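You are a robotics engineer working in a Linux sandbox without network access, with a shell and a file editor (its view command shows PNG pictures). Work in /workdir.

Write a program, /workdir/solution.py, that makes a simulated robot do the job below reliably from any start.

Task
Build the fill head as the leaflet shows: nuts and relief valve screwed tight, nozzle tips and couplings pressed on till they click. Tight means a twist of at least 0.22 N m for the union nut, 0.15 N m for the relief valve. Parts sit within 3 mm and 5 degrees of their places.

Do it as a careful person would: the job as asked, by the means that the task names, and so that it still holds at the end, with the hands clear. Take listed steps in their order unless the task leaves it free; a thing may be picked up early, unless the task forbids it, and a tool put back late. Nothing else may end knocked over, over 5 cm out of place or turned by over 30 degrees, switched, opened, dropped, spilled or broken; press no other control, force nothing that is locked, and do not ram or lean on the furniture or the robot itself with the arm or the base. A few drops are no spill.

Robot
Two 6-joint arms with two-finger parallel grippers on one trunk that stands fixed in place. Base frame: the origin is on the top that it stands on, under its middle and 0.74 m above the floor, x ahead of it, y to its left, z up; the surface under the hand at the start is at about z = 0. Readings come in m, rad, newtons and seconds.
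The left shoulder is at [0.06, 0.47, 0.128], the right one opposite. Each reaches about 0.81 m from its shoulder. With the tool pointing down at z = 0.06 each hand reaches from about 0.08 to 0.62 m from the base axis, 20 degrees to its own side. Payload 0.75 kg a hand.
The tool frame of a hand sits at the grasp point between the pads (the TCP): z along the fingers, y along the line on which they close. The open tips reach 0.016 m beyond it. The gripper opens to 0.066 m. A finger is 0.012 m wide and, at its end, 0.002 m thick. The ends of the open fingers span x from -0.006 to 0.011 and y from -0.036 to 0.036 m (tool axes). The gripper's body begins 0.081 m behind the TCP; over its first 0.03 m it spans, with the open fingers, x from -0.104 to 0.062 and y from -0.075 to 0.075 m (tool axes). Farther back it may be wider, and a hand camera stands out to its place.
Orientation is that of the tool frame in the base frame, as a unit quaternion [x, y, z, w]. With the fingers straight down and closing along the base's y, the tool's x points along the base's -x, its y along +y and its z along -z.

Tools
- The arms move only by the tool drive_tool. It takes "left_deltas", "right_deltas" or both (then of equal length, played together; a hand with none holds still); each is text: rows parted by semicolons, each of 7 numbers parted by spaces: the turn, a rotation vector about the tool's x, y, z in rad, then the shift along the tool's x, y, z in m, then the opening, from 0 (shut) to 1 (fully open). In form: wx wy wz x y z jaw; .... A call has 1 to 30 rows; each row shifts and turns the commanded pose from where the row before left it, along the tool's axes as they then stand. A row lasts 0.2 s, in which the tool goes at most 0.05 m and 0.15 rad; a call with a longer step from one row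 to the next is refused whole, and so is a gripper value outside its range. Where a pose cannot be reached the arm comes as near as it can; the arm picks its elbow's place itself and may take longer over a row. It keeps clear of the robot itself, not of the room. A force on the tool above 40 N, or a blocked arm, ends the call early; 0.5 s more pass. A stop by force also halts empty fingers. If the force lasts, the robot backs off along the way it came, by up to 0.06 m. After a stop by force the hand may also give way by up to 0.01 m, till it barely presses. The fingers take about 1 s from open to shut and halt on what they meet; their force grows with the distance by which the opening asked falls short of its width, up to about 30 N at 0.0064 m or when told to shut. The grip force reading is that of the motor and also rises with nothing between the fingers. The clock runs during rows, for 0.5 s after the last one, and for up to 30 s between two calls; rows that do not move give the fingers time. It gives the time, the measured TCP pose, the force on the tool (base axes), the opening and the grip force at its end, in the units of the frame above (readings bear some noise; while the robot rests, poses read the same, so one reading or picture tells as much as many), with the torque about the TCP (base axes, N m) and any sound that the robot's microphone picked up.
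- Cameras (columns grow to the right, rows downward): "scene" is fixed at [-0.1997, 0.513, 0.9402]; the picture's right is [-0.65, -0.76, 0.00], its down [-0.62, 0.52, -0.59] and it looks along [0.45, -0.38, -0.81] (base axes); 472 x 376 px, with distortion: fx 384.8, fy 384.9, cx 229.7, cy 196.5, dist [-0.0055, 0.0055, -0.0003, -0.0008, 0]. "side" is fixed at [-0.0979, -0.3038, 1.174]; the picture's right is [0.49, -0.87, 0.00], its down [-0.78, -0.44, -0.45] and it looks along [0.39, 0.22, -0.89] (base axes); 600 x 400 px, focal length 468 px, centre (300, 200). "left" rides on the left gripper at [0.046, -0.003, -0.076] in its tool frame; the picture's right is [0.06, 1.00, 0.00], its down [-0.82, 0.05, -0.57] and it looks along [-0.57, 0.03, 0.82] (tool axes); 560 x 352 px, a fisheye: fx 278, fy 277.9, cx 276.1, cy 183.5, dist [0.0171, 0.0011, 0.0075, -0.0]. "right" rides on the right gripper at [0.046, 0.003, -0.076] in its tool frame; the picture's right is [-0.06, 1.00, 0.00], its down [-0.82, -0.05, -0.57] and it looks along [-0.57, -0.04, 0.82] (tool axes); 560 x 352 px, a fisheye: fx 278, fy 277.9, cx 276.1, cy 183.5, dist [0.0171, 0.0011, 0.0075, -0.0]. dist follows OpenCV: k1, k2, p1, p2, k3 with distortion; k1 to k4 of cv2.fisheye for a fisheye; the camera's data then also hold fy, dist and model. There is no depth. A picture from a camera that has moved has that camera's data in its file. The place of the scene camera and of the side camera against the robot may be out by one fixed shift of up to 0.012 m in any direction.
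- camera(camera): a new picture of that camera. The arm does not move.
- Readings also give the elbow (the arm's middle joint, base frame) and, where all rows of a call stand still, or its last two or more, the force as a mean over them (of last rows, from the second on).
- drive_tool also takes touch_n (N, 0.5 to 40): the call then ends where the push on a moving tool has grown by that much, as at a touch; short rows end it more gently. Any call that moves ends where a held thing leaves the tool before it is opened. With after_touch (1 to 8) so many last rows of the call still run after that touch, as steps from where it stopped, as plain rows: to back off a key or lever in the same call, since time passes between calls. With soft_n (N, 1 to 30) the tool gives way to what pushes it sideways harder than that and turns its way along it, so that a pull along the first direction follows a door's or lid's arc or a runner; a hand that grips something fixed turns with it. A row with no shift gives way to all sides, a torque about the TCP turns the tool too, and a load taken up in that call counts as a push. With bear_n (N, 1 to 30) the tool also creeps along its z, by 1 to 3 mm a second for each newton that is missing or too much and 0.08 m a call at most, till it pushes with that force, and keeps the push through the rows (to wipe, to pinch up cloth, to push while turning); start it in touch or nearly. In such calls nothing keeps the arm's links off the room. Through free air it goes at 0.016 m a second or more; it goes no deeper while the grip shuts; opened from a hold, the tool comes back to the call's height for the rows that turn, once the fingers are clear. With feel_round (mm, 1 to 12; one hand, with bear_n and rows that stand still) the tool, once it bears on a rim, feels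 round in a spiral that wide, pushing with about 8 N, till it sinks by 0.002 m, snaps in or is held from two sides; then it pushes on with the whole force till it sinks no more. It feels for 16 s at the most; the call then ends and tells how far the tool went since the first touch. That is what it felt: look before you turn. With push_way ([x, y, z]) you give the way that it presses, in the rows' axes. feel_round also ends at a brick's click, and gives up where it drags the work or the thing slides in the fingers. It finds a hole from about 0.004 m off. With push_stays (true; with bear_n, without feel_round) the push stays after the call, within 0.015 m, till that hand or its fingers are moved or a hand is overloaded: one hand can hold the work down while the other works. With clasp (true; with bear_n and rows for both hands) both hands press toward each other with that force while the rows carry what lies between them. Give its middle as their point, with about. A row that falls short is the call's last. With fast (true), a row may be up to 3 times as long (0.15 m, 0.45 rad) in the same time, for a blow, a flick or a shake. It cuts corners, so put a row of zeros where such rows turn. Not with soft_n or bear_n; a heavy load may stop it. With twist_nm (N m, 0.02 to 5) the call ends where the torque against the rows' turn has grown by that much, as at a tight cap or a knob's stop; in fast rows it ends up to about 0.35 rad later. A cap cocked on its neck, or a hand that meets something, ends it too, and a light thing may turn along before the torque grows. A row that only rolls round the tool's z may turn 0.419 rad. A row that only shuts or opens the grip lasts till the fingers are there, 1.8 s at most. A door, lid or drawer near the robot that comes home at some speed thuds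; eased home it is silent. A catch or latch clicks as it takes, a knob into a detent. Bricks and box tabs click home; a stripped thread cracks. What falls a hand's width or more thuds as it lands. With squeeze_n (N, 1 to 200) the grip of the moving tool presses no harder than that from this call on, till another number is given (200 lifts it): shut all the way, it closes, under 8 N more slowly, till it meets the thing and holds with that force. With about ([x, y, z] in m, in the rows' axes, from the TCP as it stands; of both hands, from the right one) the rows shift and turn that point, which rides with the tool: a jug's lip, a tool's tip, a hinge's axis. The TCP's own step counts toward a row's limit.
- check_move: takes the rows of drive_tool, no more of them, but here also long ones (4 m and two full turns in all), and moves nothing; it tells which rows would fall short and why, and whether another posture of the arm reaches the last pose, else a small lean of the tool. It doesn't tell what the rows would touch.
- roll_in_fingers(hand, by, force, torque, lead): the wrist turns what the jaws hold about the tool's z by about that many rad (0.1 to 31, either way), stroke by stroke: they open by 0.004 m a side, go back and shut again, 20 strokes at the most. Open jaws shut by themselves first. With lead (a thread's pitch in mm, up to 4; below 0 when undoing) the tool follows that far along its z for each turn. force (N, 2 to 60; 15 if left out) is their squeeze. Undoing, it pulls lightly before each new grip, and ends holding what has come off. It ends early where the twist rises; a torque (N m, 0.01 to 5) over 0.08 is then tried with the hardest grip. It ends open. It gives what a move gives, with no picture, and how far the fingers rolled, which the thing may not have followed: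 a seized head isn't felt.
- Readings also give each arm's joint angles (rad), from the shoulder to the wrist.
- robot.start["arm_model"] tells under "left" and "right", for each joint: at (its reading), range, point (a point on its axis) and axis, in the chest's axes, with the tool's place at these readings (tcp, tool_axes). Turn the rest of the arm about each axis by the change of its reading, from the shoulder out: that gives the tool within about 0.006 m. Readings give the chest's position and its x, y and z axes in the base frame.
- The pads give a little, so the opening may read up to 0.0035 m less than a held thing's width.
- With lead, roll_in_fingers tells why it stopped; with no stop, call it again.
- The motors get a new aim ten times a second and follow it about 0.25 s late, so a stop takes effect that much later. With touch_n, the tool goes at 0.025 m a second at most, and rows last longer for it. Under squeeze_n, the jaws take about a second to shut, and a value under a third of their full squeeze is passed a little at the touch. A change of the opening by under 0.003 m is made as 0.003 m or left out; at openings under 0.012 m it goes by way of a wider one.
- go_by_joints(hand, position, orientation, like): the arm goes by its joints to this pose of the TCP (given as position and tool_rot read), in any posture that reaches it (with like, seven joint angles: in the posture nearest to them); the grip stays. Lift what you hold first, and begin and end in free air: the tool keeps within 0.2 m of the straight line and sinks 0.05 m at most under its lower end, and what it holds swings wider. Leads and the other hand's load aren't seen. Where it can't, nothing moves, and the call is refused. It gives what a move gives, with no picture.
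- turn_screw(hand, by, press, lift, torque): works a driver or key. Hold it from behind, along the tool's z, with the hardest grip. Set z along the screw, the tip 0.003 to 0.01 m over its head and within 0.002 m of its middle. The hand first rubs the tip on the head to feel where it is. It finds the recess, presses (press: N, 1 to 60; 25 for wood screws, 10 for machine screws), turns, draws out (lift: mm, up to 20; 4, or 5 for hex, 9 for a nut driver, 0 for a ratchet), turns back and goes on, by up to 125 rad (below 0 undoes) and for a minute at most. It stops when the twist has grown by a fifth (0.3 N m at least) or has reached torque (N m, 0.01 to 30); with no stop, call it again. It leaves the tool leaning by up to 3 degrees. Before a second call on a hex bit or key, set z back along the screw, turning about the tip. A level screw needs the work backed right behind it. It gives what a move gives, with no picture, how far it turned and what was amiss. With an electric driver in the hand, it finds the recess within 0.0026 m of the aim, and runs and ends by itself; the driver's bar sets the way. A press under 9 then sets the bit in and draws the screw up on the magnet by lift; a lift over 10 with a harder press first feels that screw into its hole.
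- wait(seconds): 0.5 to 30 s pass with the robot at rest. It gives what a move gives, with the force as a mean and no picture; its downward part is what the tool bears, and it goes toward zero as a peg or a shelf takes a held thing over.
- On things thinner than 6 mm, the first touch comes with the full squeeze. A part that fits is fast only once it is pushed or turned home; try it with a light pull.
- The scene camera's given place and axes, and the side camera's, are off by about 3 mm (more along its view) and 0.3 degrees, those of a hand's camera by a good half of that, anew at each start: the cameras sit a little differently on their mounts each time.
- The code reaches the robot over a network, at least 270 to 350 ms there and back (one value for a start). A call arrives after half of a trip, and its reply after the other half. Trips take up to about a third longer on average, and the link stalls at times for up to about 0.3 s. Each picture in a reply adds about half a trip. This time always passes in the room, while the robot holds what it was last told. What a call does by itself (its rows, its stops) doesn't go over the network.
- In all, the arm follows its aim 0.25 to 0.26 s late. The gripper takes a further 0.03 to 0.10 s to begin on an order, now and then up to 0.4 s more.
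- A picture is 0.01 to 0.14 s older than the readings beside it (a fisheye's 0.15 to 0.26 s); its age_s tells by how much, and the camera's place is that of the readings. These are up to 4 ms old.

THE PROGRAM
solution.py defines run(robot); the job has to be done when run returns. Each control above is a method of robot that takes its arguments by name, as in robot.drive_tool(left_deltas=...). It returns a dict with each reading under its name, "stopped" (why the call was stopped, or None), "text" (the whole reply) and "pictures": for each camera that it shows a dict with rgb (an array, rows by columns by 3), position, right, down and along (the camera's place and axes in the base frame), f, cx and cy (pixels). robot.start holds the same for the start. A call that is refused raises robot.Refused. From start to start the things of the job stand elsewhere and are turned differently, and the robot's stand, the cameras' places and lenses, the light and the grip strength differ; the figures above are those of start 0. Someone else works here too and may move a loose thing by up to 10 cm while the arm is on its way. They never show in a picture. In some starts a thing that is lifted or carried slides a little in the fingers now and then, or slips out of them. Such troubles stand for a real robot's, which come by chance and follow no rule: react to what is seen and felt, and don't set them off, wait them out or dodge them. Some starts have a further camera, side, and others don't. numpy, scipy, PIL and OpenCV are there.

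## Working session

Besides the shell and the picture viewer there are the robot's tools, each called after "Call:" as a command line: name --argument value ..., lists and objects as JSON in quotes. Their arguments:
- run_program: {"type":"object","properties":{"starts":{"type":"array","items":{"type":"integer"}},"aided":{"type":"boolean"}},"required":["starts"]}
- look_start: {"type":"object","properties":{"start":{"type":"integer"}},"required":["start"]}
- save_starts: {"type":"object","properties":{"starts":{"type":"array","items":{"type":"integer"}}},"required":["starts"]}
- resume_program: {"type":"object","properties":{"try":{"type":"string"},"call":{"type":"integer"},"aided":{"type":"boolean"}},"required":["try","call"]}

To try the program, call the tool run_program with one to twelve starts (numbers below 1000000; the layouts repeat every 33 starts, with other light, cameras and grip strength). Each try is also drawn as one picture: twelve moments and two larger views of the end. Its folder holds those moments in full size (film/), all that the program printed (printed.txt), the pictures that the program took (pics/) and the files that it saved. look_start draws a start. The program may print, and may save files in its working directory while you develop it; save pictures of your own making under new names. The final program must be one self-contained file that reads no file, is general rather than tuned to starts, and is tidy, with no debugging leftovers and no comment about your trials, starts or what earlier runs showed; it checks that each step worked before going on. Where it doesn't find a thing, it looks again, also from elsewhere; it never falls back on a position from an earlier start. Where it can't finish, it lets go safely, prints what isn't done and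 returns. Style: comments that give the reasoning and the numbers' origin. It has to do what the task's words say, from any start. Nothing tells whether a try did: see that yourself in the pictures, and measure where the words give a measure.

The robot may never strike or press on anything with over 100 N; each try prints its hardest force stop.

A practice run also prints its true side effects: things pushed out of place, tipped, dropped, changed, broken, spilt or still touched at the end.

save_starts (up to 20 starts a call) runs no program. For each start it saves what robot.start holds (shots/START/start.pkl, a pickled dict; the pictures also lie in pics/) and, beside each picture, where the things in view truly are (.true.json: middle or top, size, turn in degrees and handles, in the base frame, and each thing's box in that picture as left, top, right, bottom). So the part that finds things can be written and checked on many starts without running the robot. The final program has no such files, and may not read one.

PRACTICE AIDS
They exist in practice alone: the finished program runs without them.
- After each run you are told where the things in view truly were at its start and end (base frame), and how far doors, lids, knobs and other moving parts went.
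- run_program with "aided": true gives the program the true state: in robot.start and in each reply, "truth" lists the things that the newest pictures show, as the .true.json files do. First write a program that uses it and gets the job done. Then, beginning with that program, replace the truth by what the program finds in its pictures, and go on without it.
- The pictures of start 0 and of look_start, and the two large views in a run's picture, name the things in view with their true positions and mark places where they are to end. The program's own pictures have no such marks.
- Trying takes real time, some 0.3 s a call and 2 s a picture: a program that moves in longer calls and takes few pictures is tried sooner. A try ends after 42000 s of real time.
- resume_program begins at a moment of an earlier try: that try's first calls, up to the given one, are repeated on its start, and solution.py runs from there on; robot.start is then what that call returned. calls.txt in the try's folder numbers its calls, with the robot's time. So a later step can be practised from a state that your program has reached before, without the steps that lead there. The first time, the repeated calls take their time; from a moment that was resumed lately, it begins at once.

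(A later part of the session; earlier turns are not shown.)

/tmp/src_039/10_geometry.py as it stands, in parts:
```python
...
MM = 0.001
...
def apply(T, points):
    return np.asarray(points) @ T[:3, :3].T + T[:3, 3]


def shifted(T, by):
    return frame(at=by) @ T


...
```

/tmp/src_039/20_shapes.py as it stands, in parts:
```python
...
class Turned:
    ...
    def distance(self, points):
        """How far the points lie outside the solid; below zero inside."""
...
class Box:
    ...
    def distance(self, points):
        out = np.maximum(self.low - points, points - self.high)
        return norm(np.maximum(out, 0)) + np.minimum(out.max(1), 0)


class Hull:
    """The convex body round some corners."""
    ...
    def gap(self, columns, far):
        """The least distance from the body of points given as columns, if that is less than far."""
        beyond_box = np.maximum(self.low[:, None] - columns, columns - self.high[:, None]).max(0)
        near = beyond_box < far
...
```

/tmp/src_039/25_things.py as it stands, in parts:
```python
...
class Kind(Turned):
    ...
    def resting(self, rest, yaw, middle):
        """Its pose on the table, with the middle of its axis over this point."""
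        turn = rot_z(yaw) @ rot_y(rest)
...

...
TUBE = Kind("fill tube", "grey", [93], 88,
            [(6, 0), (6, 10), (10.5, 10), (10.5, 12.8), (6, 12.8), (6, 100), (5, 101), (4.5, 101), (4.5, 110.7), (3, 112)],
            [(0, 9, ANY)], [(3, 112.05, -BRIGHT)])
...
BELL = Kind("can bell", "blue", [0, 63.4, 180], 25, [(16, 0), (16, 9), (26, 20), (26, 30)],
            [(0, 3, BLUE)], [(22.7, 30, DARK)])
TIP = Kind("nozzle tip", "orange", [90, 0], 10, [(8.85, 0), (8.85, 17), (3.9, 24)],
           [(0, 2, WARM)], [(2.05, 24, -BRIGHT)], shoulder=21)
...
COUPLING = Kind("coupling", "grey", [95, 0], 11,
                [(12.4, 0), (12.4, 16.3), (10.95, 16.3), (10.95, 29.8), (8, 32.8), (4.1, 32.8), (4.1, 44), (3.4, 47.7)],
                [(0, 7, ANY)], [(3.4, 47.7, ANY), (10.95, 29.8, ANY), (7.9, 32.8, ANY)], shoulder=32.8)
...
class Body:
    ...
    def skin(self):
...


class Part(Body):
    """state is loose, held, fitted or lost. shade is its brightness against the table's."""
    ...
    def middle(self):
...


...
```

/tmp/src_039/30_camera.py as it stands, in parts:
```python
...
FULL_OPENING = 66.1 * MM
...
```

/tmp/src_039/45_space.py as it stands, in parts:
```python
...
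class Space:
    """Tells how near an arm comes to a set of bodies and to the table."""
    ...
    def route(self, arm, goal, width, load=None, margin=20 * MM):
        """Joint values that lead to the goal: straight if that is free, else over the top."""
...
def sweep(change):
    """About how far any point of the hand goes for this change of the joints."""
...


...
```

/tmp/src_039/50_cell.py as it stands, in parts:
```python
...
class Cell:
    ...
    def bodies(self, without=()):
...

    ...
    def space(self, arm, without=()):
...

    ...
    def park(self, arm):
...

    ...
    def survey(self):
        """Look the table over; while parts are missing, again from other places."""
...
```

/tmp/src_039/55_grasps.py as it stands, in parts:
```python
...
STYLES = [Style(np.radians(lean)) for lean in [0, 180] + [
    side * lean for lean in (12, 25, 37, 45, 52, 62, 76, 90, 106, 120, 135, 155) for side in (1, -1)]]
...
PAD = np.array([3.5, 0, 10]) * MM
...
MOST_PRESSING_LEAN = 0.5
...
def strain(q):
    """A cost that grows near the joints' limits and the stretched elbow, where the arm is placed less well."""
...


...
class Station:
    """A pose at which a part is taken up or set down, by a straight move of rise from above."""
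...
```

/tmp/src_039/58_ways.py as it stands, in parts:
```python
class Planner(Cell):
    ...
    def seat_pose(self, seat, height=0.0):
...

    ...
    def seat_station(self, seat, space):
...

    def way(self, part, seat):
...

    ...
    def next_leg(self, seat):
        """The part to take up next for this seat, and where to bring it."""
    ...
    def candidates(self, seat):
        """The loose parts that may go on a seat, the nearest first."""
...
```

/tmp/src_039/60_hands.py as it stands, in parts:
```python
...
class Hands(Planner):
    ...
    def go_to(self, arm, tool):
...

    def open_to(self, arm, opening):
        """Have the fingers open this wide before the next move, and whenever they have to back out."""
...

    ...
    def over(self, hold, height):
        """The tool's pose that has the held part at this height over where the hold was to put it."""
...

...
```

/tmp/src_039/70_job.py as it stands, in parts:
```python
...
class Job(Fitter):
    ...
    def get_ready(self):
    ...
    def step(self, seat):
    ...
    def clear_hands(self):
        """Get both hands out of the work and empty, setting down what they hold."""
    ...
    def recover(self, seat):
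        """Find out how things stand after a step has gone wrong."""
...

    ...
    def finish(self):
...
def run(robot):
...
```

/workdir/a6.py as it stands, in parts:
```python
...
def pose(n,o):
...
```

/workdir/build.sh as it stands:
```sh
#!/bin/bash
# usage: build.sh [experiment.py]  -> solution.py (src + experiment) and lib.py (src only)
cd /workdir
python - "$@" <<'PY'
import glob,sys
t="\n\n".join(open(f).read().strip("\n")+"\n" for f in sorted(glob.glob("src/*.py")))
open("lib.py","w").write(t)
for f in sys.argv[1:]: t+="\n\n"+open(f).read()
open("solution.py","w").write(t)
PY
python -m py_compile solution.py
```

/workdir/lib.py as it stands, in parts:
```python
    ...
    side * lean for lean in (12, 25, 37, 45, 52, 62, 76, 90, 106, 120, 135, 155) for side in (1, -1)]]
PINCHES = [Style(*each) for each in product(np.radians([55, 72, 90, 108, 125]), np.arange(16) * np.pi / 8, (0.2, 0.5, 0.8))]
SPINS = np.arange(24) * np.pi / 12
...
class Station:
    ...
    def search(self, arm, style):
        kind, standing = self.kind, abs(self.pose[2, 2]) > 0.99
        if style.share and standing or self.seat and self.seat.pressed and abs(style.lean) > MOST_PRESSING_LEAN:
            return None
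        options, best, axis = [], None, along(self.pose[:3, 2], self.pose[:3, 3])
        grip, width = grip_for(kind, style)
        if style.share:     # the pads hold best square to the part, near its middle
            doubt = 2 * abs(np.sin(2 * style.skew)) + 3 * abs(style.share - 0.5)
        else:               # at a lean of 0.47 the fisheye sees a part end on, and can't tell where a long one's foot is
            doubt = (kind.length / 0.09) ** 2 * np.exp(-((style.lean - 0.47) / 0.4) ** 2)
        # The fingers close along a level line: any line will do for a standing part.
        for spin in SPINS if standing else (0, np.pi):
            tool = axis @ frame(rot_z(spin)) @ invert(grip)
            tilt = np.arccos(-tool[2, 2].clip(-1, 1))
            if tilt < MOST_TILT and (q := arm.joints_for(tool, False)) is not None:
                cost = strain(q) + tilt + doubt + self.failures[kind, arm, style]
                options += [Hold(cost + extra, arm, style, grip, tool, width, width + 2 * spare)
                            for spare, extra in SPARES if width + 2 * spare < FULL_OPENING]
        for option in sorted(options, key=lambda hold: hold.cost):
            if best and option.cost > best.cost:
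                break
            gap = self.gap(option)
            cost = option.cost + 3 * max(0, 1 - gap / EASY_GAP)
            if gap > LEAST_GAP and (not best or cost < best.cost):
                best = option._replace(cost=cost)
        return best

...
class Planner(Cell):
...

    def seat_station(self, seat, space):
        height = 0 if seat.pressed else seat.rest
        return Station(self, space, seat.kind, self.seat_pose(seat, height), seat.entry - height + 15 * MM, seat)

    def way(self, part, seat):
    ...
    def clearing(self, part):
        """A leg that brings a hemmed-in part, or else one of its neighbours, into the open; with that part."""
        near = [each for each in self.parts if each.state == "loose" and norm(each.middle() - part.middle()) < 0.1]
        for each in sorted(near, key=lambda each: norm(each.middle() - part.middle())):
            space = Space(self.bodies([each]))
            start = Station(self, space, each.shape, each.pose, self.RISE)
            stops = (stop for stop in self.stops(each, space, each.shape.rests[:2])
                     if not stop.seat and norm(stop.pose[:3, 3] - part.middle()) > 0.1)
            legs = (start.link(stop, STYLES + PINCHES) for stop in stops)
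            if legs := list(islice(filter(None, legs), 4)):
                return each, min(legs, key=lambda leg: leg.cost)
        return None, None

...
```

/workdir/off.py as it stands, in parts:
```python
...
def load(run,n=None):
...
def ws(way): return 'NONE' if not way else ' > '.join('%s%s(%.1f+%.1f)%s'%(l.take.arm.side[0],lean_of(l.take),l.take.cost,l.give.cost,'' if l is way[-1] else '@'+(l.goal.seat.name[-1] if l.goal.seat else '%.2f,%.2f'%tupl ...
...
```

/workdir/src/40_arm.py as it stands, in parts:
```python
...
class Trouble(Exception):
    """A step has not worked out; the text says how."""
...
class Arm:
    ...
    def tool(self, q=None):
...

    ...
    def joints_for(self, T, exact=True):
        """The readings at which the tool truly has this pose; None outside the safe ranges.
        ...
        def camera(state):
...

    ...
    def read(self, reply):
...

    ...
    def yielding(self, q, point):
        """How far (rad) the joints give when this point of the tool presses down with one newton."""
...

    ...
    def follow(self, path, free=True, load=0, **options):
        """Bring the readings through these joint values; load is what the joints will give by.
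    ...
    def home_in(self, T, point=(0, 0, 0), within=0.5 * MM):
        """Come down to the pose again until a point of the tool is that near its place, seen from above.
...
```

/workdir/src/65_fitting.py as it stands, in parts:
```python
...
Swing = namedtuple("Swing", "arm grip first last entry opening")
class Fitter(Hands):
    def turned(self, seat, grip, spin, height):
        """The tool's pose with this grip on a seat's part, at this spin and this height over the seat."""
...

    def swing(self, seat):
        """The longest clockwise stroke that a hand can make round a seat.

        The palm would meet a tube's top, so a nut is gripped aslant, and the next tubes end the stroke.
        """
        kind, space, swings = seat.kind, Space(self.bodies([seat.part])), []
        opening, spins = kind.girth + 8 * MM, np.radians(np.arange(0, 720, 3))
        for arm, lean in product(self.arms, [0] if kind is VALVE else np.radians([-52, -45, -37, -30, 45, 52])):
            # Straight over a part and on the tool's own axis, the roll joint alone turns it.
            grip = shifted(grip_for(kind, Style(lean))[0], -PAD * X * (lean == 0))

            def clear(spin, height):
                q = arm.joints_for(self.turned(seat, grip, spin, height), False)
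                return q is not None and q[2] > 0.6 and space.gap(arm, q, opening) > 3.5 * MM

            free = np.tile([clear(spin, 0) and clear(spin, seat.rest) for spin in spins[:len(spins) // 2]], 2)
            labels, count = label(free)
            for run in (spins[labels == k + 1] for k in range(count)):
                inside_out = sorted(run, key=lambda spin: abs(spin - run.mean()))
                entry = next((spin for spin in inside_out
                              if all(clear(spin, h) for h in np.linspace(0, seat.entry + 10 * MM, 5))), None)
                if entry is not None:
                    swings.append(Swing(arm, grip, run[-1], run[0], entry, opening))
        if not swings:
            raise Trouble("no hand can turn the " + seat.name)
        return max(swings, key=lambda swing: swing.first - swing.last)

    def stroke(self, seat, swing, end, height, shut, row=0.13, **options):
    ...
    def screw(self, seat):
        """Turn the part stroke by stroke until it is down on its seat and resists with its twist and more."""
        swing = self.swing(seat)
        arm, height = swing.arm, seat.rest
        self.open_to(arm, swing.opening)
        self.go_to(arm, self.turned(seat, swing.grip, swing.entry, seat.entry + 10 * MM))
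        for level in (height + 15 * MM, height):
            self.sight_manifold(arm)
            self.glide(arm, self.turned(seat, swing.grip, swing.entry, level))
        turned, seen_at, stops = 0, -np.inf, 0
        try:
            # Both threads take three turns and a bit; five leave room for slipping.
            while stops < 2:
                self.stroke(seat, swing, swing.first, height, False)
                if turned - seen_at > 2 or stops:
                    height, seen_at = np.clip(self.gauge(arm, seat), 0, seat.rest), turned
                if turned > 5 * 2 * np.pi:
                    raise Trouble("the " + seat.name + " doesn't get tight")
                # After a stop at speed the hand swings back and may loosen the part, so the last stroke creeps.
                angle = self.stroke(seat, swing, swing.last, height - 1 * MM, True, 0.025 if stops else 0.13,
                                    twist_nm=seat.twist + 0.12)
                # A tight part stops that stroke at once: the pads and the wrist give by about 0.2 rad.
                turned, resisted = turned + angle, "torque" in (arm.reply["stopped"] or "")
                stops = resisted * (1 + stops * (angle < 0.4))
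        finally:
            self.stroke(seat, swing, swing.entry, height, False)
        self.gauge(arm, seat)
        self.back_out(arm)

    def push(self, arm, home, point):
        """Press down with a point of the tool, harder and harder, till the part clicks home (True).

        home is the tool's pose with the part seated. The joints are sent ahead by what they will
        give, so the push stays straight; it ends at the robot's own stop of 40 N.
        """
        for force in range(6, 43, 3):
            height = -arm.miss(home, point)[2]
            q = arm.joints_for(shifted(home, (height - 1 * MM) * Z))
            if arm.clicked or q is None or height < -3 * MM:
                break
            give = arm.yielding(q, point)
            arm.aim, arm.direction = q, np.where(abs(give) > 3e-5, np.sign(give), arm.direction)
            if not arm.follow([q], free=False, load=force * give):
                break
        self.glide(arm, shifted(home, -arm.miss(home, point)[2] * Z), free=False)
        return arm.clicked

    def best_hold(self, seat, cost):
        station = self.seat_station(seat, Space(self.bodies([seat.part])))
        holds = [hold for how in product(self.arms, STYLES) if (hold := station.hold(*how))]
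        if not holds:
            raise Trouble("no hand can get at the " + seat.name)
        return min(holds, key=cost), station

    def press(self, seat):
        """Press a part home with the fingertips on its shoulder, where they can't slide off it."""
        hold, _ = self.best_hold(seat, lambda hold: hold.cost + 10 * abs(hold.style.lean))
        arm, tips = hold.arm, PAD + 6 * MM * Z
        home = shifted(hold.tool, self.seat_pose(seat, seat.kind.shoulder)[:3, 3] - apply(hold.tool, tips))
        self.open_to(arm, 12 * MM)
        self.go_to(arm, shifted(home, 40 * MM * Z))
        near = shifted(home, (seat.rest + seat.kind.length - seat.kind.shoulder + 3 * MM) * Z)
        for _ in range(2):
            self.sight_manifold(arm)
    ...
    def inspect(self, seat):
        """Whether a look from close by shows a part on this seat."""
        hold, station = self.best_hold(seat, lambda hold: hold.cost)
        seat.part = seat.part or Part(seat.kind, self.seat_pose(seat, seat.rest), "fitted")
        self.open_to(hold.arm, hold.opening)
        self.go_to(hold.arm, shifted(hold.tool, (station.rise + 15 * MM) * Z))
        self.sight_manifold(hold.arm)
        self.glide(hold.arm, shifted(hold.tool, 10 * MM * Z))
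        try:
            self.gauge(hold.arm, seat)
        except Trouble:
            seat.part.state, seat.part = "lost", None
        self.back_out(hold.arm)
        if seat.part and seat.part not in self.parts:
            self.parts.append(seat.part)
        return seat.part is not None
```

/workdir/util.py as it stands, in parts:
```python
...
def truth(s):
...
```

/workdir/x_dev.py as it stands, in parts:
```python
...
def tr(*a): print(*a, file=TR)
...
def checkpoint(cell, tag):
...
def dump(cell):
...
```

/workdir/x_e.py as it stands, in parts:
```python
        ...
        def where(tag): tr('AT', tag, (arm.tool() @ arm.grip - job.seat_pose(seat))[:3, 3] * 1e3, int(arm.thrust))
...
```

```bash
cd /workdir; cat > ed.py <<'E'
def sub(f,a,b):
    import glob; f=glob.glob('/workdir/src/%s*'%f)[0] if f[0].isdigit() else f
    t=open(f).read(); assert t.count(a)==1,(f,a,t.count(a)); open(f,'w').write(t.replace(a,b))
E
python - <<'E'
from ed import sub
sub('65','''                return q is not None and q[2] > 0.6 and space.gap(arm, q, opening) > 3.5 * MM
''','''                return q is not None and strain(q) < 2 and space.gap(arm, q, opening) > 3.5 * MM
''')
sub('65','''                    swings.append(Swing(arm, grip, run[-1], run[0], entry, opening))
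''','''                    worst = max(strain(arm.joints_for(self.turned(seat, grip, spin, 0), False)) for spin in run)
                    swings.append((np.ptp(run) / (1 + worst), Swing(arm, grip, run[-1], run[0], entry, opening)))
''')
sub('65','''        return max(swings, key=lambda swing: swing.first - swing.last)
''','''        return max(swings, key=lambda each: each[0])[1]
''')
sub('65','''        """The longest clockwise stroke that a hand can make round a seat.
''','''        """The longest clockwise stroke that a hand can make round a seat at ease.
''')
sub('65','''                if turned > 5 * 2 * np.pi:
                    raise Trouble("the " + seat.name + " doesn't get tight")
''','''                if turned > 5 * 2 * np.pi:
                    raise Trouble("the " + seat.name + " doesn't get tight")
                arm.home_in(self.turned(seat, swing.grip, swing.first, height), PAD, 1.5 * MM)
''')
sub('65','''            give = arm.yielding(q, point)
            arm.aim, arm.direction = q, np.where(abs(give) > 3e-5, np.sign(give), arm.direction)
''','''            # A joint's friction acts against the load while the part sticks, and against the way down once it moves.
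            give, down = arm.yielding(q, point), arm.joints_for(shifted(home, (height - 2 * MM) * Z))
            arm.aim, arm.direction = q, (np.sign(give) + np.sign(give if down is None else down - q)) / 2
''')
sub('65','''    def best_hold(self, seat, cost):
        station = self.seat_station(seat, Space(self.bodies([seat.part])))
        holds = [hold for how in product(self.arms, STYLES) if (hold := station.hold(*how))]
        if not holds:
            raise Trouble("no hand can get at the " + seat.name)
        return min(holds, key=cost), station

    def press(self, seat):
        """Press a part home with the fingertips on its shoulder, where they can't slide off it."""
        hold, _ = self.best_hold(seat, lambda hold: hold.cost + 10 * abs(hold.style.lean))
        arm, tips = hold.arm, PAD + 6 * MM * Z
        home = shifted(hold.tool, self.seat_pose(seat, seat.kind.shoulder)[:3, 3] - apply(hold.tool, tips))
        self.open_to(arm, 12 * MM)
        self.go_to(arm, shifted(home, 40 * MM * Z))
        near = shifted(home, (seat.rest + seat.kind.length - seat.kind.shoulder + 3 * MM) * Z)
''','''    def best_hold(self, seat, rise, lean_cost=0):
        """The best hold on a seat's part from which the hand can rise this far; another one next time."""
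        station = self.seat_station(seat, Space(self.bodies([seat.part])), rise)
        holds = [hold for how in product(self.arms, STYLES) if (hold := station.hold(*how))]
        if not holds:
            raise Trouble("no hand can get at the " + seat.name)
        hold = min(holds, key=lambda hold: hold.cost + lean_cost * abs(hold.style.lean))
        self.failures[seat.kind, hold.arm, hold.style] += 0.2
        return hold

    def press(self, seat):
        """Press a part home with the fingertips on its shoulder, where they can't slide off it."""
        kind, tips = seat.kind, PAD + 6 * MM * Z
        hold = self.best_hold(seat, seat.rest + kind.length - kind.waist + 24 * MM, 10)
        arm, home = hold.arm, shifted(hold.tool, self.seat_pose(seat, kind.shoulder)[:3, 3] - apply(hold.tool, tips))
        near = shifted(home, (seat.rest + kind.length - kind.shoulder + 3 * MM) * Z)
        self.open_to(arm, 12 * MM)
        self.go_to(arm, shifted(near, 15 * MM * Z))
''')
sub('65','''        hold, station = self.best_hold(seat, lambda hold: hold.cost)
        seat.part = seat.part or Part(seat.kind, self.seat_pose(seat, seat.rest), "fitted")
        self.open_to(hold.arm, hold.opening)
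        self.go_to(hold.arm, shifted(hold.tool, (station.rise + 15 * MM) * Z))
''','''        rise = seat.entry + 30 * MM
        hold = self.best_hold(seat, rise)
        seat.part = seat.part or Part(seat.kind, self.seat_pose(seat, seat.rest), "fitted")
        self.open_to(hold.arm, hold.opening)
        self.go_to(hold.arm, shifted(hold.tool, rise * Z))
''')
sub('58','''    def seat_station(self, seat, space):
        height = 0 if seat.pressed else seat.rest
        return Station(self, space, seat.kind, self.seat_pose(seat, height), seat.entry - height + 15 * MM, seat)
''','''    def seat_station(self, seat, space, rise=None):
        height = 0 if seat.pressed else seat.rest
        return Station(self, space, seat.kind, self.seat_pose(seat, height), rise or seat.entry - height + 15 * MM, seat)
''')
# flips
sub('55','''        if style.share and standing or self.seat and self.seat.pressed and abs(style.lean) > MOST_PRESSING_LEAN:
''','''        if style.share and standing and (self.pose[2, 2] > 0 or style.skew % np.pi):
            return None
        if self.seat and self.seat.pressed and abs(style.lean) > MOST_PRESSING_LEAN:
''')
sub('55','''product(np.radians([55, 72, 90, 108, 125]),''','''product(np.radians([55, 72, 90, 108, 125, 135]),''')
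sub('58','''            stops = (stop for stop in self.stops(each, space, each.shape.rests[:2])
''','''            # What stands on its head is laid on its side; no hand can turn it further in one go.
            stops = (stop for stop in self.stops(each, space, [np.pi / 2] if each.pose[2, 2] < -0.9 else each.shape.rests[:2])
''')
E
./build.sh; cat > t23.py <<'E'
from off import *
c=load('039_start8',794)
seat=c.seats[8]
t=time.time(); p,leg=c.next_leg(seat); print(p.middle(),ws([leg]),leg.goal.pose[:3,3],time.time()-t)
p.pose=leg.goal.pose; print(ws(c.way(p,seat)))
E
python t23.py
```

```text
[0.05 0.23 0.01] l125/0/0.5(3.1+1.9) [ 0.18 -0.01  0.02] 8.546902179718018
r-90(0.0+0.1)@0.13,-0.04 > l52(1.2+1.7)
```

```bash
cd /workdir; python - <<'E'
import json,glob
f=glob.glob('shots/4/pics/*side.true.json')[0]
d=json.load(open(f)); print(type(d), json.dumps(d)[:900])
E
cat > x_drop.py <<'E'
TRUTH = {}
def _note(r):
    for t in r.get('truth') or []: TRUTH[t['name']] = t
class Proxy(Proxy):
    def __getattr__(self, name):
        f = getattr(self.r, name)
        def call(**k):
            self.n += 1
            r = f(**k); _note(r); return r
        return call
def scatter(job, rng, share):
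    for seat in job.seats:
        cand = [p for p in job.parts if p.shape is seat.kind and p.state == 'loose']
        if not cand or rng.random() > share.get(seat.kind, 1): continue
        part = cand[0]; way = job.way(part, seat)
        if not way: continue
        _, start, take, goal, give = way[0]; arm = take.arm
        try:
            job.take(part, take, start.rise)
            q = arm.joints_for(job.over(give, goal.rise)); arm.above = None
            path = [arm.q] + job.space(arm).route(arm, q, arm.width, Hull(apply(arm.grip, part.shape.skin)))
            fine = np.vstack([np.linspace(a, b, 2 + int(sweep(b - a) / 0.02))[1:] for a, b in zip(path, path[1:])])
            k = int(min(rng.integers(0, 7), 0.6 * len(fine)))
            if k: arm.follow(fine[:k][::-2][::-1])
            tr('DROP', part.shape.name, (arm.tool() @ arm.grip)[:3, 3] * 1e3)
            arm.held, part.state = None, 'lost'
            arm.jaw = arm.jaw_sent = min(1, (arm.width + 8 * MM) / FULL_OPENING)
            arm.follow(fine[k:k + 8][::-2][::-1])
            job.parts.remove(part); job.floor = 60 * MM
            job.park(arm); job.floor = 0
        except Trouble as e:
            job.floor = 0; job.clear_hands(); job.parts = [p for p in job.parts if p.state != 'lost']
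def unscrewed(job):
    for s in job.seats:
        if s.twist: s.place, s.entry, s.rest, s.twist = s.place + s.rest * Z, s.entry - s.rest, 0, 0
        elif s.kind is BELL: s.place, s.entry = s.place + 6 * MM * Z, s.entry - 6 * MM
def show_truth():
    for n, t in sorted(TRUTH.items()): tr('   true', n, {k: np.round(np.array(v) * (1 if 'turn' in k else 1e3)).astype(int).tolist() for k, v in t.items() if k in ('middle', 'size', 'turn_deg')})
def go_on(job, attempts=3):
    for seat in job.seats:
        for attempt in range(attempts * (not seat.done)):
            try:
                if attempt: job.recover(seat)
                job.step(seat); break
            except Trouble as e:
                print(seat.name, e)
                if 'there is no' in str(e) or 'no hand' in str(e):
                    if attempt or not job.clear_hands(): break
        else:
            try: seat.done or job.recover(seat)
            except Trouble: pass
def run(robot):
    job = Job(Proxy(robot))
    try:
        job.get_ready(); unscrewed(job)
        scatter(job, np.random.default_rng(int(robot.start['left_position'][0] * 1e4)), {TUBE: 0.5, TIP: 0.5})
        job.survey(); show_truth(); checkpoint(job, 'dropped'); dump(job)
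    finally: dump(job)
E
./build.sh x_dev.py x_drop.py
cat > t24.py <<'E'
from off import *
rng=np.random.default_rng(int(sys.argv[1])); t0=time.time()
runs=['039_start4','039_start5','039_start6','039_start7','038_start1','038_start2']
before={0:'survey',2:'fill_tube_4',6:'union_nut_4',10:'can_bell_4',14:'nozzle_tip_4',17:'nozzle_tip_1'}
while time.time()-t0<float(sys.argv[2]):
    run=rng.choice(runs); i=rng.choice([0,2,6,6,10,10,14,17]); c=load(run,before[i]); seat=c.seats[i]; cand=c.candidates(seat); p=cand[0]; kind=p.shape
    home=p.middle()
    for other in cand[1:]:
        if kind is not COUPLING: other.state='fitted'
    while True:
        rest=rng.choice(kind.rests); p.pose=kind.resting(rest,rng.uniform(0,6.28),home+rng.normal(0,0.08,3))
        gap=min(b.distance(p.skin()).min() for b in c.bodies([p]))
        if gap>0 and p.middle()[0]>-0.04 and abs(p.middle()[1])<0.7: break
    t=time.time(); note=''; where=np.round(p.middle()[:2]*1e3); ok=False
    for k in range(5):
        try: b,leg=c.next_leg(seat)
        except Trouble: break
        note+=' '+('' if b is p else '('+b.shape.name+')')+ws([leg])
        if leg.goal.seat is seat: ok=True; break
        b.pose=leg.goal.pose
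    print('OK ' if ok else 'BAD',run,kind.name,round(np.degrees(rest)),where,'gap %.0f'%(gap*1e3),note,'%.0fs'%(time.time()-t),flush=True)
E
(OMP_NUM_THREADS=1 python t24.py 1 1500 > v/t24.txt 2>&1 &)
```

```text
<class 'dict'> {"time_s": 0.0, "things": [{"name": "fill tube", "centre": [0.335, 0.479, 0.066], "size": [0.021, 0.021, 0.112], "yaw": -70.0, "tilt": 0, "foot_top_z": [0.01, 0.122], "box": [190, 95, 202, 119]}, {"name": "can bell", "centre": [0.353, 0.124, 0.015], "size": [0.052, 0.052, 0.03], "yaw": -21.0, "tilt": 0, "foot_top_z": [0.0, 0.03], "box": [277, 171, 295, 189]}, {"name": "fill tube", "centre": [0.351, 0.436, 0.066], "size": [0.021, 0.021, 0.112], "yaw": -70.0, "tilt": 0, "foot_top_z": [0.01, 0.122], "box": [204, 100, 215, 124]}, {"name": "can bell", "centre": [0.483, -0.402, 0.015], "size": [0.052, 0.052, 0.03], "yaw": 0.0, "tilt": 0, "foot_top_z": [0.0, 0.03], "box": [453, 255, 474, 275]}, {"name": "fill tube", "centre": [0.367, 0.394, 0.066], "size": [0.021, 0.021, 0.112], "yaw": -70.0, "tilt": 0, "foot_top_z": [0.01, 0.122], "box": [218, 105, 228, 128]}, {"name": "can bell", "centre": [0
```

```bash
cd /workdir; python - <<'E'
from ed import sub
f='x_drop.py'
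sub(f,'''    for t in r.get('truth') or []: TRUTH[t['name']] = t
''','''    truth = r.get('truth') or []
    if isinstance(truth, dict): truth = truth.get('things') or [t for v in truth.values() if isinstance(v, (list, dict)) for t in (v.get('things', []) if isinstance(v, dict) else v)]
    for t in truth:
        if isinstance(t, dict) and 'centre' in t: TRUTH[t['name'], tuple(np.round(np.array(t['centre'][:2]) * 200))] = t
''')
sub(f,'''    for n, t in sorted(TRUTH.items()): tr('   true', n, {k: np.round(np.array(v) * (1 if 'turn' in k else 1e3)).astype(int).tolist() for k, v in t.items() if k in ('middle', 'size', 'turn_deg')})
''','''    for n, t in sorted(TRUTH.items()): tr('   true', n[0], np.round(np.array(t['centre']) * 1e3), 'tilt', t.get('tilt'))
''')
sub(f,'''        job.survey(); show_truth(); checkpoint(job, 'dropped'); dump(job)
''','''        TRUTH.clear(); job.survey(); job.robot.camera(camera='scene'); show_truth(); checkpoint(job, 'dropped'); dump(job)
        go_on(job); job.finish(); print('LEFT', [s.name for s in job.seats if not s.done])
''')
E
./build.sh x_dev.py x_drop.py; rm -rf runs/0[0-3][0-7]*/pics runs/03*/pics runs/04*/pics; sleep 45; cat v/t24.txt
```

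```text
OK  039_start6 can bell 180 [ 51. -96.] gap 23  r125/0/0.5(1.5+2.0) l62(1.1+2.2) 9s
OK  038_start2 union nut 180 [447. 105.] gap 73  l125/0/0.5(2.9+1.0) r45(2.2+1.6) 7s
OK  038_start2 can bell 180 [ 191. -371.] gap 38  r125/0/0.2(3.7+2.9) l62(0.9+2.2) 8s
OK  039_start5 union nut 90 [133.  93.] gap 85  l37(1.9+2.5) 0s
OK  039_start6 union nut 180 [494. 163.] gap 23  l125/0/0.5(2.9+1.0) r45(2.2+1.6) 8s
OK  039_start6 nozzle tip 90 [ 267. -551.] gap 50  r-52(2.1+2.5) r0(0.7+1.0) 2s
OK  039_start7 union nut 90 [471. 184.] gap 69  l-62(2.5+3.6) 1s
OK  038_start2 can bell 63 [ 143. -346.] gap 30  r-37(0.5+2.7) 0s
OK  039_start5 union nut 90 [158. 115.] gap 79  l90(0.0+0.0) r-62(1.2+3.7) 1s
OK  039_start6 nozzle tip 0 [ 233. -449.] gap 75  r0(0.7+1.0) 0s
OK  039_start5 coupling 95 [ 371. -535.] gap 198  r90(0.2+0.2) r37(4.6+1.8) r0(0.5+2.3) 9s
OK  038_start2 relief valve 0 [ 444. -261.] gap 32  r0(0.0+0.0) 0s
OK  039_start5 relief valve 0 [ 325. -444.] gap 37  r0(0.0+0.4) 0s
OK  038_start1 can bell 0 [ 490. -100.] gap 26  r-12(0.2+0.3) 0s
OK  039_start7 relief valve 0 [440. -59.] gap 33  r-12(0.2+0.2) 0s
OK  038_start2 can bell 180 [ 369. -428.] gap 27  r125/0/0.5(1.5+1.9) l62(0.9+2.2) 9s
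OK  039_start5 coupling 95 [ 463. -467.] gap 250  r37(3.1+1.8) r0(0.5+2.3) 3s
OK  039_start4 union nut 90 [437. 388.] gap 20  l90(0.5+0.0) l-62(1.4+2.2) 1s
OK  039_start7 can bell 63 [ 381. -220.] gap 39  r62(0.2+2.2) 0s
OK  039_start6 union nut 0 [449.  36.] gap 4  r-37(2.2+1.5) 0s
OK  039_start5 fill tube 93 [289. 283.] gap 22  l62(3.6+1.7) 0s
```

```bash
cd /workdir; python - <<'E'
from ed import sub
sub('55','''        if style.share:     # the pads hold best square to the part, near its middle
            doubt = 2 * abs(np.sin(2 * style.skew)) + 3 * abs(style.share - 0.5)
''','''        if style.share:     # the pads hold best square to the part, near its middle, and not on a cone
            radii = np.interp(style.share * kind.length + np.array([-MM, MM]), *kind.profile.T[::-1])
            doubt = 2 * abs(np.sin(2 * style.skew)) + 3 * abs(style.share - 0.5) + min(2 * np.ptp(radii) / MM, 4)
''')
E
./build.sh x_dev.py x_drop.py
```

```text
(no output)
```

Call:
run_program --starts '[9,10,11,12,13,14]' --aided true

```text
start 9: the program ran to its end; ended at 2464 s after 1174 calls; force stops 0; side effects: none; picture: runs/042_start9/film.png
truly, at the start (base frame, m): fill tube middle [0.336, 0.347, 0.066], turned -70.0 degrees; can bell middle [0.448, -0.074, 0.015], turned -33.0 degrees; fill tube middle [0.352, 0.305, 0.066], turned -70.0 degrees; can bell middle [0.246, -0.402, 0.015], turned -57.0 degrees; fill tube middle [0.367, 0.263, 0.066], turned -70.0 degrees; can bell middle [0.639, -0.444, 0.015], turned -149.0 degrees; fill tube middle [0.383, 0.221, 0.066], turned -70.0 degrees; can bell middle [0.344, -0.336, 0.015], turned -18.0 degrees; union nut middle [0.566, 0.119, 0.009], turned 63.0 degrees; nozzle tip middle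 [0.449, -0.382, 0.009], turned 147.0 degrees; union nut middle [0.208, -0.147, 0.009], turned 103.0 degrees; nozzle tip middle [0.135, -0.14, 0.009], turned 143.0 degrees; union nut middle [0.156, 0.235, 0.009], turned 109.0 degrees; nozzle tip middle [0.506, -0.297, 0.009], turned 125.0 degrees; union nut middle [0.598, 0.26, 0.009], turned -37.0 degrees; nozzle tip middle [0.235, -0.492, 0.009], turned 48.0 degrees
truly, at the end (base frame, m): fill tube middle [0.332, -0.045, 0.102], turned -96.0 degrees; can bell middle [0.332, -0.115, 0.087], turned -25.0 degrees; fill tube middle [0.332, -0.115, 0.102], turned 135.0 degrees; can bell middle [0.332, -0.046, 0.087], turned -16.0 degrees; fill tube middle [0.209, 0.187, 0.008], turned 19.0 degrees; can bell middle [0.33, 0.025, 0.087], turned 151.0 degrees; fill tube middle [0.332, -0.185, 0.102], turned 22.0 degrees; can bell middle [0.332, -0.185, 0.087], turned 0.0 degrees; union nut middle [0.332, -0.115, 0.063], turned 31.0 degrees; nozzle tip middle [0.332, -0.185, 0.16], turned 102.0 degrees; union nut middle [0.332, -0.185, 0.063], turned 147.0 degrees; nozzle tip middle [0.332, -0.115, 0.16], turned -20.0 degrees; union nut middle [0.332, -0.045, 0.063], turned -14.0 degrees; nozzle tip middle [0.332, 0.028, 0.094], turned 131.0 degrees; union nut middle [0.332, 0.025, 0.063], turned -76.0 degrees; nozzle tip middle [0.332, -0.045, 0.16], turned 3.0 degrees
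fill tube 1 there is no fill tube that a hand can bring
nozzle tip 1 the nozzle tip 1 has come off
nozzle tip 1 there is no nozzle tip that a hand can bring
black coupling on BEER there is no coupling that a hand can bring
LEFT ['fill tube 1', 'nozzle tip 1', 'black coupling on BEER']

start 10: the program ran to its end; ended at 8777 s after 3744 calls; force stops 0; side effects: none; picture: runs/042_start10/film.png
truly, at the start (base frame, m): fill tube middle [0.423, 0.382, 0.066], turned -67.0 degrees; can bell middle [0.261, -0.224, 0.015], turned 87.0 degrees; fill tube middle [0.44, 0.34, 0.066], turned -67.0 degrees; can bell middle [0.479, -0.171, 0.015], turned -70.0 degrees; fill tube middle [0.457, 0.299, 0.066], turned -67.0 degrees; can bell middle [0.398, -0.05, 0.015], turned 173.0 degrees; fill tube middle [0.475, 0.257, 0.066], turned -67.0 degrees; can bell middle [0.513, -0.337, 0.015], turned 63.0 degrees; union nut middle [0.223, 0.333, 0.009], turned -64.0 degrees; nozzle tip middle [0.422, -0.366, 0.009], turned 159.0 degrees; union nut middle [0.394, 0.077, 0.009], turned 115.0 degrees; nozzle tip middle [0.188, -0.135, 0.009], turned -75.0 degrees; union nut middle [0.438, 0.166, 0.009], turned 92.0 degrees; nozzle tip middle [0.609, -0.319, 0.009], turned -22.0 degrees; union nut middle [0.322, 0.475, 0.009], turned -17.0 degrees; nozzle tip middle [0.408, -0.313, 0.009], turned -73.0 degrees
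truly, at the end (base frame, m): fill tube middle [0.332, 0.125, 0.102], turned -124.0 degrees; can bell middle [0.332, -0.016, 0.087], turned -34.0 degrees; fill tube middle [0.495, 0.139, 0.012], turned 19.0 degrees; can bell middle [0.459, -0.136, 0.015], turned -70.0 degrees; fill tube middle [0.332, -0.015, 0.102], turned -92.0 degrees; can bell middle [0.407, -0.124, 0.027], turned -164.0 degrees; fill tube middle [0.332, -0.085, 0.102], turned 33.0 degrees; can bell middle [0.331, -0.085, 0.087], turned 15.0 degrees; union nut middle [0.514, 0.102, 0.016], turned 20.0 degrees; nozzle tip middle [0.333, 0.056, 0.07], turned -9.0 degrees; union nut middle [0.332, -0.085, 0.063], turned -121.0 degrees; nozzle tip middle [0.332, -0.085, 0.16], turned 85.0 degrees; union nut middle [0.332, -0.015, 0.063], turned -174.0 degrees; nozzle tip middle [0.332, 0.125, 0.16], turned 128.0 degrees; union nut middle [0.121, 0.042, 0.017], turned 149.0 degrees; nozzle tip middle [0.332, -0.015, 0.16], turned -5.0 degrees
relief valve the fingers didn't close on the relief valve
union nut 2 the union nut is not where it was
union nut 2 the union nut is not where it was
union nut 2 the union nut 2 isn't seen on its seat
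union nut 1 the union nut is not where it was
union nut 1 the union nut is not where it was
union nut 1 the union nut is not where it was
can bell 3 out of the right arm's reach
can bell 2 there is no can bell that a hand can bring
can bell 1 there is no can bell that a hand can bring
nozzle tip 2 the nozzle tip is not where it was
nozzle tip 2 the nozzle tip 2 has come off
nozzle tip 2 the nozzle tip 2 has come off
black coupling on BEER there is no coupling that a hand can bring
LEFT ['union nut 2', 'union nut 1', 'can bell 2', 'can bell 1', 'nozzle tip 2', 'black coupling on BEER']

start 11: the program ran to its end; ended at 5810 s after 2557 calls; force stops 0; side effects: none; picture: runs/042_start11/film.png
truly, at the start (base frame, m): fill tube middle [0.423, 0.403, 0.066], turned -60.0 degrees; can bell middle [0.411, -0.012, 0.015], turned -100.0 degrees; fill tube middle [0.445, 0.364, 0.066], turned -60.0 degrees; can bell middle [0.404, -0.098, 0.015], turned 114.0 degrees; fill tube middle [0.468, 0.325, 0.066], turned -60.0 degrees; can bell middle [0.183, -0.072, 0.015], turned -101.0 degrees; fill tube middle [0.49, 0.286, 0.066], turned -60.0 degrees; can bell middle [0.261, -0.372, 0.015], turned -83.0 degrees; union nut middle [0.433, 0.066, 0.009], turned 121.0 degrees; nozzle tip middle [0.283, -0.197, 0.009], turned 97.0 degrees; union nut middle [0.154, 0.149, 0.009], turned 102.0 degrees; nozzle tip middle [0.505, -0.211, 0.009], turned -111.0 degrees; union nut middle [0.284, 0.254, 0.009], turned -155.0 degrees; nozzle tip middle [0.269, -0.315, 0.009], turned 3.0 degrees; union nut middle [0.073, 0.121, 0.009], turned -161.0 degrees; nozzle tip middle [0.436, -0.356, 0.009], turned -19.0 degrees
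truly, at the end (base frame, m): fill tube middle [0.332, 0.125, 0.102], turned -88.0 degrees; can bell middle [0.433, -0.049, 0.015], turned -121.0 degrees; fill tube middle [0.332, 0.055, 0.102], turned -61.0 degrees; can bell middle [0.385, -0.084, 0.021], turned 115.0 degrees; fill tube middle [0.332, -0.015, 0.102], turned -81.0 degrees; can bell middle [0.332, -0.086, 0.087], turned -170.0 degrees; fill tube middle [0.332, -0.085, 0.102], turned -143.0 degrees; can bell middle [0.332, -0.015, 0.087], turned -57.0 degrees; union nut middle [0.196, 0.076, 0.016], turned -71.0 degrees; nozzle tip middle [0.332, -0.015, 0.16], turned -152.0 degrees; union nut middle [0.332, -0.085, 0.063], turned 87.0 degrees; nozzle tip middle [0.332, -0.085, 0.161], turned -171.0 degrees; union nut middle [0.332, -0.015, 0.063], turned -60.0 degrees; nozzle tip middle [0.332, 0.055, 0.16], turned -156.0 degrees; union nut middle [0.332, 0.055, 0.063], turned 10.0 degrees; nozzle tip middle [0.332, 0.125, 0.16], turned 30.0 degrees
union nut 1 the union nut is not where it was
union nut 1 the union nut 1 doesn't go on
union nut 1 the union nut is not where it was
can bell 2 there is no can bell that a hand can bring
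can bell 1 there is no can bell that a hand can bring
black coupling on BEER the fingers didn't close on the coupling
black coupling on BEER the fingers didn't close on the union nut
black coupling on BEER the fingers didn't close on the coupling
LEFT ['union nut 1', 'can bell 2', 'can bell 1', 'black coupling on BEER']

start 12: the program ran to its end; ended at 3853 s after 1817 calls; force stops 3, the hardest at 50 N; side effects: none; picture: runs/042_start12/film.png
truly, at the start (base frame, m): fill tube middle [0.38, 0.348, 0.066], turned -107.0 degrees; can bell middle [0.377, -0.07, 0.015], turned 124.0 degrees; fill tube middle [0.367, 0.305, 0.066], turned -107.0 degrees; can bell middle [0.038, -0.239, 0.015], turned -152.0 degrees; fill tube middle [0.353, 0.262, 0.066], turned -107.0 degrees; can bell middle [0.153, 0.054, 0.015], turned -13.0 degrees; fill tube middle [0.34, 0.219, 0.066], turned -107.0 degrees; can bell middle [0.3, -0.48, 0.015], turned 81.0 degrees; union nut middle [0.344, 0.083, 0.009], turned 162.0 degrees; nozzle tip middle [0.154, -0.2, 0.009], turned -89.0 degrees; union nut middle [0.071, 0.052, 0.009], turned 78.0 degrees; nozzle tip middle [0.363, -0.307, 0.009], turned -165.0 degrees; union nut middle [0.22, 0.386, 0.009], turned -151.0 degrees; nozzle tip middle [0.341, -0.251, 0.009], turned -167.0 degrees; union nut middle [0.151, 0.176, 0.009], turned 140.0 degrees; nozzle tip middle [0.399, -0.358, 0.009], turned 146.0 degrees
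truly, at the end (base frame, m): fill tube middle [0.282, 0.005, 0.102], turned -145.0 degrees; can bell middle [0.282, -0.065, 0.087], turned -24.0 degrees; fill tube middle [0.31, 0.323, 0.02], turned -110.0 degrees; can bell middle [0.283, 0.076, 0.087], turned -52.0 degrees; fill tube middle [0.282, -0.065, 0.102], turned -136.0 degrees; can bell middle [0.282, 0.004, 0.087], turned 92.0 degrees; fill tube middle [0.282, -0.135, 0.102], turned -160.0 degrees; can bell middle [0.282, -0.135, 0.087], turned 143.0 degrees; union nut middle [0.282, -0.135, 0.063], turned 92.0 degrees; nozzle tip middle [0.282, -0.135, 0.16], turned -14.0 degrees; union nut middle [0.282, -0.065, 0.063], turned -74.0 degrees; nozzle tip middle [0.282, -0.065, 0.161], turned 139.0 degrees; union nut middle [0.282, 0.075, 0.063], turned 173.0 degrees; nozzle tip middle [0.282, 0.005, 0.16], turned 63.0 degrees; union nut middle [0.282, 0.005, 0.063], turned 70.0 degrees; nozzle tip middle [0.284, 0.075, 0.09], turned -8.0 degrees
fill tube 1 stopped on the way: stopped in row 18 (right hand): the force on the tool passed its limit at 40 N (the readings are from after the stop); the commanded pose is now the measured one
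fill tube 1 stopped on the way: stopped in row 1 (right hand): the force on the tool passed its limit at 50 N (the readings are from after the stop); the commanded pose is now the measured one
fill tube 1 stopped on the way: stopped in row 15 (right hand): the force on the tool passed its limit at 50 N (the readings are from after the stop); the commanded pose is now the measured one
can bell 2 the can bell is not where it was
can bell 1 the can bell is not where it was
nozzle tip 1 the nozzle tip is not where it was
nozzle tip 1 the nozzle tip 1 has come off
nozzle tip 1 there is no nozzle tip that a hand can bring
LEFT ['fill tube 1', 'nozzle tip 1']

start 13: the program ran to its end; ended at 4080 s after 1903 calls; force stops 0; side effects: none; picture: runs/042_start13/film.png
truly, at the start (base frame, m): fill tube middle [0.434, 0.26, 0.066], turned -95.0 degrees; can bell middle [0.256, -0.325, 0.015], turned -16.0 degrees; fill tube middle [0.431, 0.216, 0.066], turned -95.0 degrees; can bell middle [0.438, -0.133, 0.015], turned 46.0 degrees; fill tube middle [0.427, 0.171, 0.066], turned -95.0 degrees; can bell middle [0.275, -0.521, 0.015], turned 10.0 degrees; fill tube middle [0.423, 0.126, 0.066], turned -95.0 degrees; can bell middle [0.403, -0.27, 0.015], turned 96.0 degrees; union nut middle [0.19, -0.078, 0.009], turned 96.0 degrees; nozzle tip middle [0.212, -0.227, 0.009], turned -120.0 degrees; union nut middle [0.21, 0.423, 0.009], turned 87.0 degrees; nozzle tip middle [0.586, -0.307, 0.009], turned 55.0 degrees; union nut middle [0.264, 0.248, 0.009], turned -164.0 degrees; nozzle tip middle [0.502, -0.376, 0.009], turned 6.0 degrees; union nut middle [0.122, 0.319, 0.009], turned 115.0 degrees; nozzle tip middle [0.215, -0.476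, 0.009], turned 6.0 degrees
truly, at the end (base frame, m): fill tube middle [0.332, -0.045, 0.102], turned 50.0 degrees; can bell middle [0.332, -0.045, 0.087], turned -51.0 degrees; fill tube middle [0.332, -0.115, 0.102], turned 12.0 degrees; can bell middle [0.332, -0.114, 0.087], turned 53.0 degrees; fill tube middle [0.35, -0.077, 0.051], turned -65.0 degrees; can bell middle [0.33, 0.025, 0.087], turned 78.0 degrees; fill tube middle [0.332, -0.185, 0.102], turned 16.0 degrees; can bell middle [0.332, -0.184, 0.087], turned 118.0 degrees; union nut middle [0.332, -0.185, 0.063], turned 135.0 degrees; nozzle tip middle [0.332, -0.185, 0.16], turned -17.0 degrees; union nut middle [0.332, 0.025, 0.063], turned 46.0 degrees; nozzle tip middle [0.332, -0.115, 0.16], turned -15.0 degrees; union nut middle [0.332, -0.115, 0.063], turned -61.0 degrees; nozzle tip middle [0.332, -0.045, 0.16], turned 113.0 degrees; union nut middle [0.332, -0.045, 0.063], turned 0.0 degrees; nozzle tip middle [0.334, 0.022, 0.094], turned -1.0 degrees
fill tube 3 the fill tube 3 isn't seen on its seat
fill tube 2 the fill tube 2 isn't seen on its seat
fill tube 1 there is no fill tube that a hand can bring
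nozzle tip 1 the nozzle tip 1 has come off
nozzle tip 1 there is no nozzle tip that a hand can bring
LEFT ['fill tube 1', 'nozzle tip 1']

start 14: the program ran to its end; ended at 2825 s after 1322 calls; force stops 0; side effects: none; picture: runs/042_start14/film.png
truly, at the start (base frame, m): fill tube middle [0.392, 0.392, 0.066], turned -80.0 degrees; can bell middle [0.415, 0.057, 0.015], turned -17.0 degrees; fill tube middle [0.399, 0.347, 0.066], turned -80.0 degrees; can bell middle [0.414, -0.124, 0.015], turned 166.0 degrees; fill tube middle [0.407, 0.303, 0.066], turned -80.0 degrees; can bell middle [0.178, -0.141, 0.015], turned 114.0 degrees; fill tube middle [0.414, 0.259, 0.066], turned -80.0 degrees; can bell middle [0.379, -0.343, 0.015], turned 150.0 degrees; union nut middle [0.052, 0.087, 0.009], turned -165.0 degrees; nozzle tip middle [0.258, -0.484, 0.009], turned -108.0 degrees; union nut middle [0.435, 0.136, 0.009], turned 50.0 degrees; nozzle tip middle [0.521, -0.017, 0.009], turned 66.0 degrees; union nut middle [0.298, 0.37, 0.009], turned 76.0 degrees; nozzle tip middle [0.095, -0.136, 0.009], turned -33.0 degrees; union nut middle [0.188, 0.196, 0.009], turned -89.0 degrees; nozzle tip middle [0.415, -0.204, 0.009], turned 42.0 degrees
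truly, at the end (base frame, m): fill tube middle [0.332, 0.125, 0.102], turned -106.0 degrees; can bell middle [0.332, -0.016, 0.087], turned 54.0 degrees; fill tube middle [0.332, 0.055, 0.102], turned -139.0 degrees; can bell middle [0.332, -0.085, 0.087], turned -131.0 degrees; fill tube middle [0.332, -0.015, 0.102], turned 101.0 degrees; can bell middle [0.333, 0.055, 0.087], turned 154.0 degrees; fill tube middle [0.332, -0.085, 0.102], turned -116.0 degrees; can bell middle [0.332, 0.125, 0.076], turned -114.0 degrees; union nut middle [0.332, -0.015, 0.063], turned -103.0 degrees; nozzle tip middle [0.332, 0.125, 0.16], turned -20.0 degrees; union nut middle [0.182, -0.006, 0.016], turned 59.0 degrees; nozzle tip middle [0.332, -0.015, 0.161], turned -39.0 degrees; union nut middle [0.332, 0.055, 0.063], turned -36.0 degrees; nozzle tip middle [0.332, 0.055, 0.16], turned -15.0 degrees; union nut middle [0.332, -0.085, 0.063], turned -106.0 degrees; nozzle tip middle [0.332, -0.085, 0.16], turned -20.0 degrees
union nut 1 the union nut is not where it was
union nut 1 the union nut 1 doesn't go on
union nut 1 the union nut is not where it was
LEFT ['union nut 1']
```

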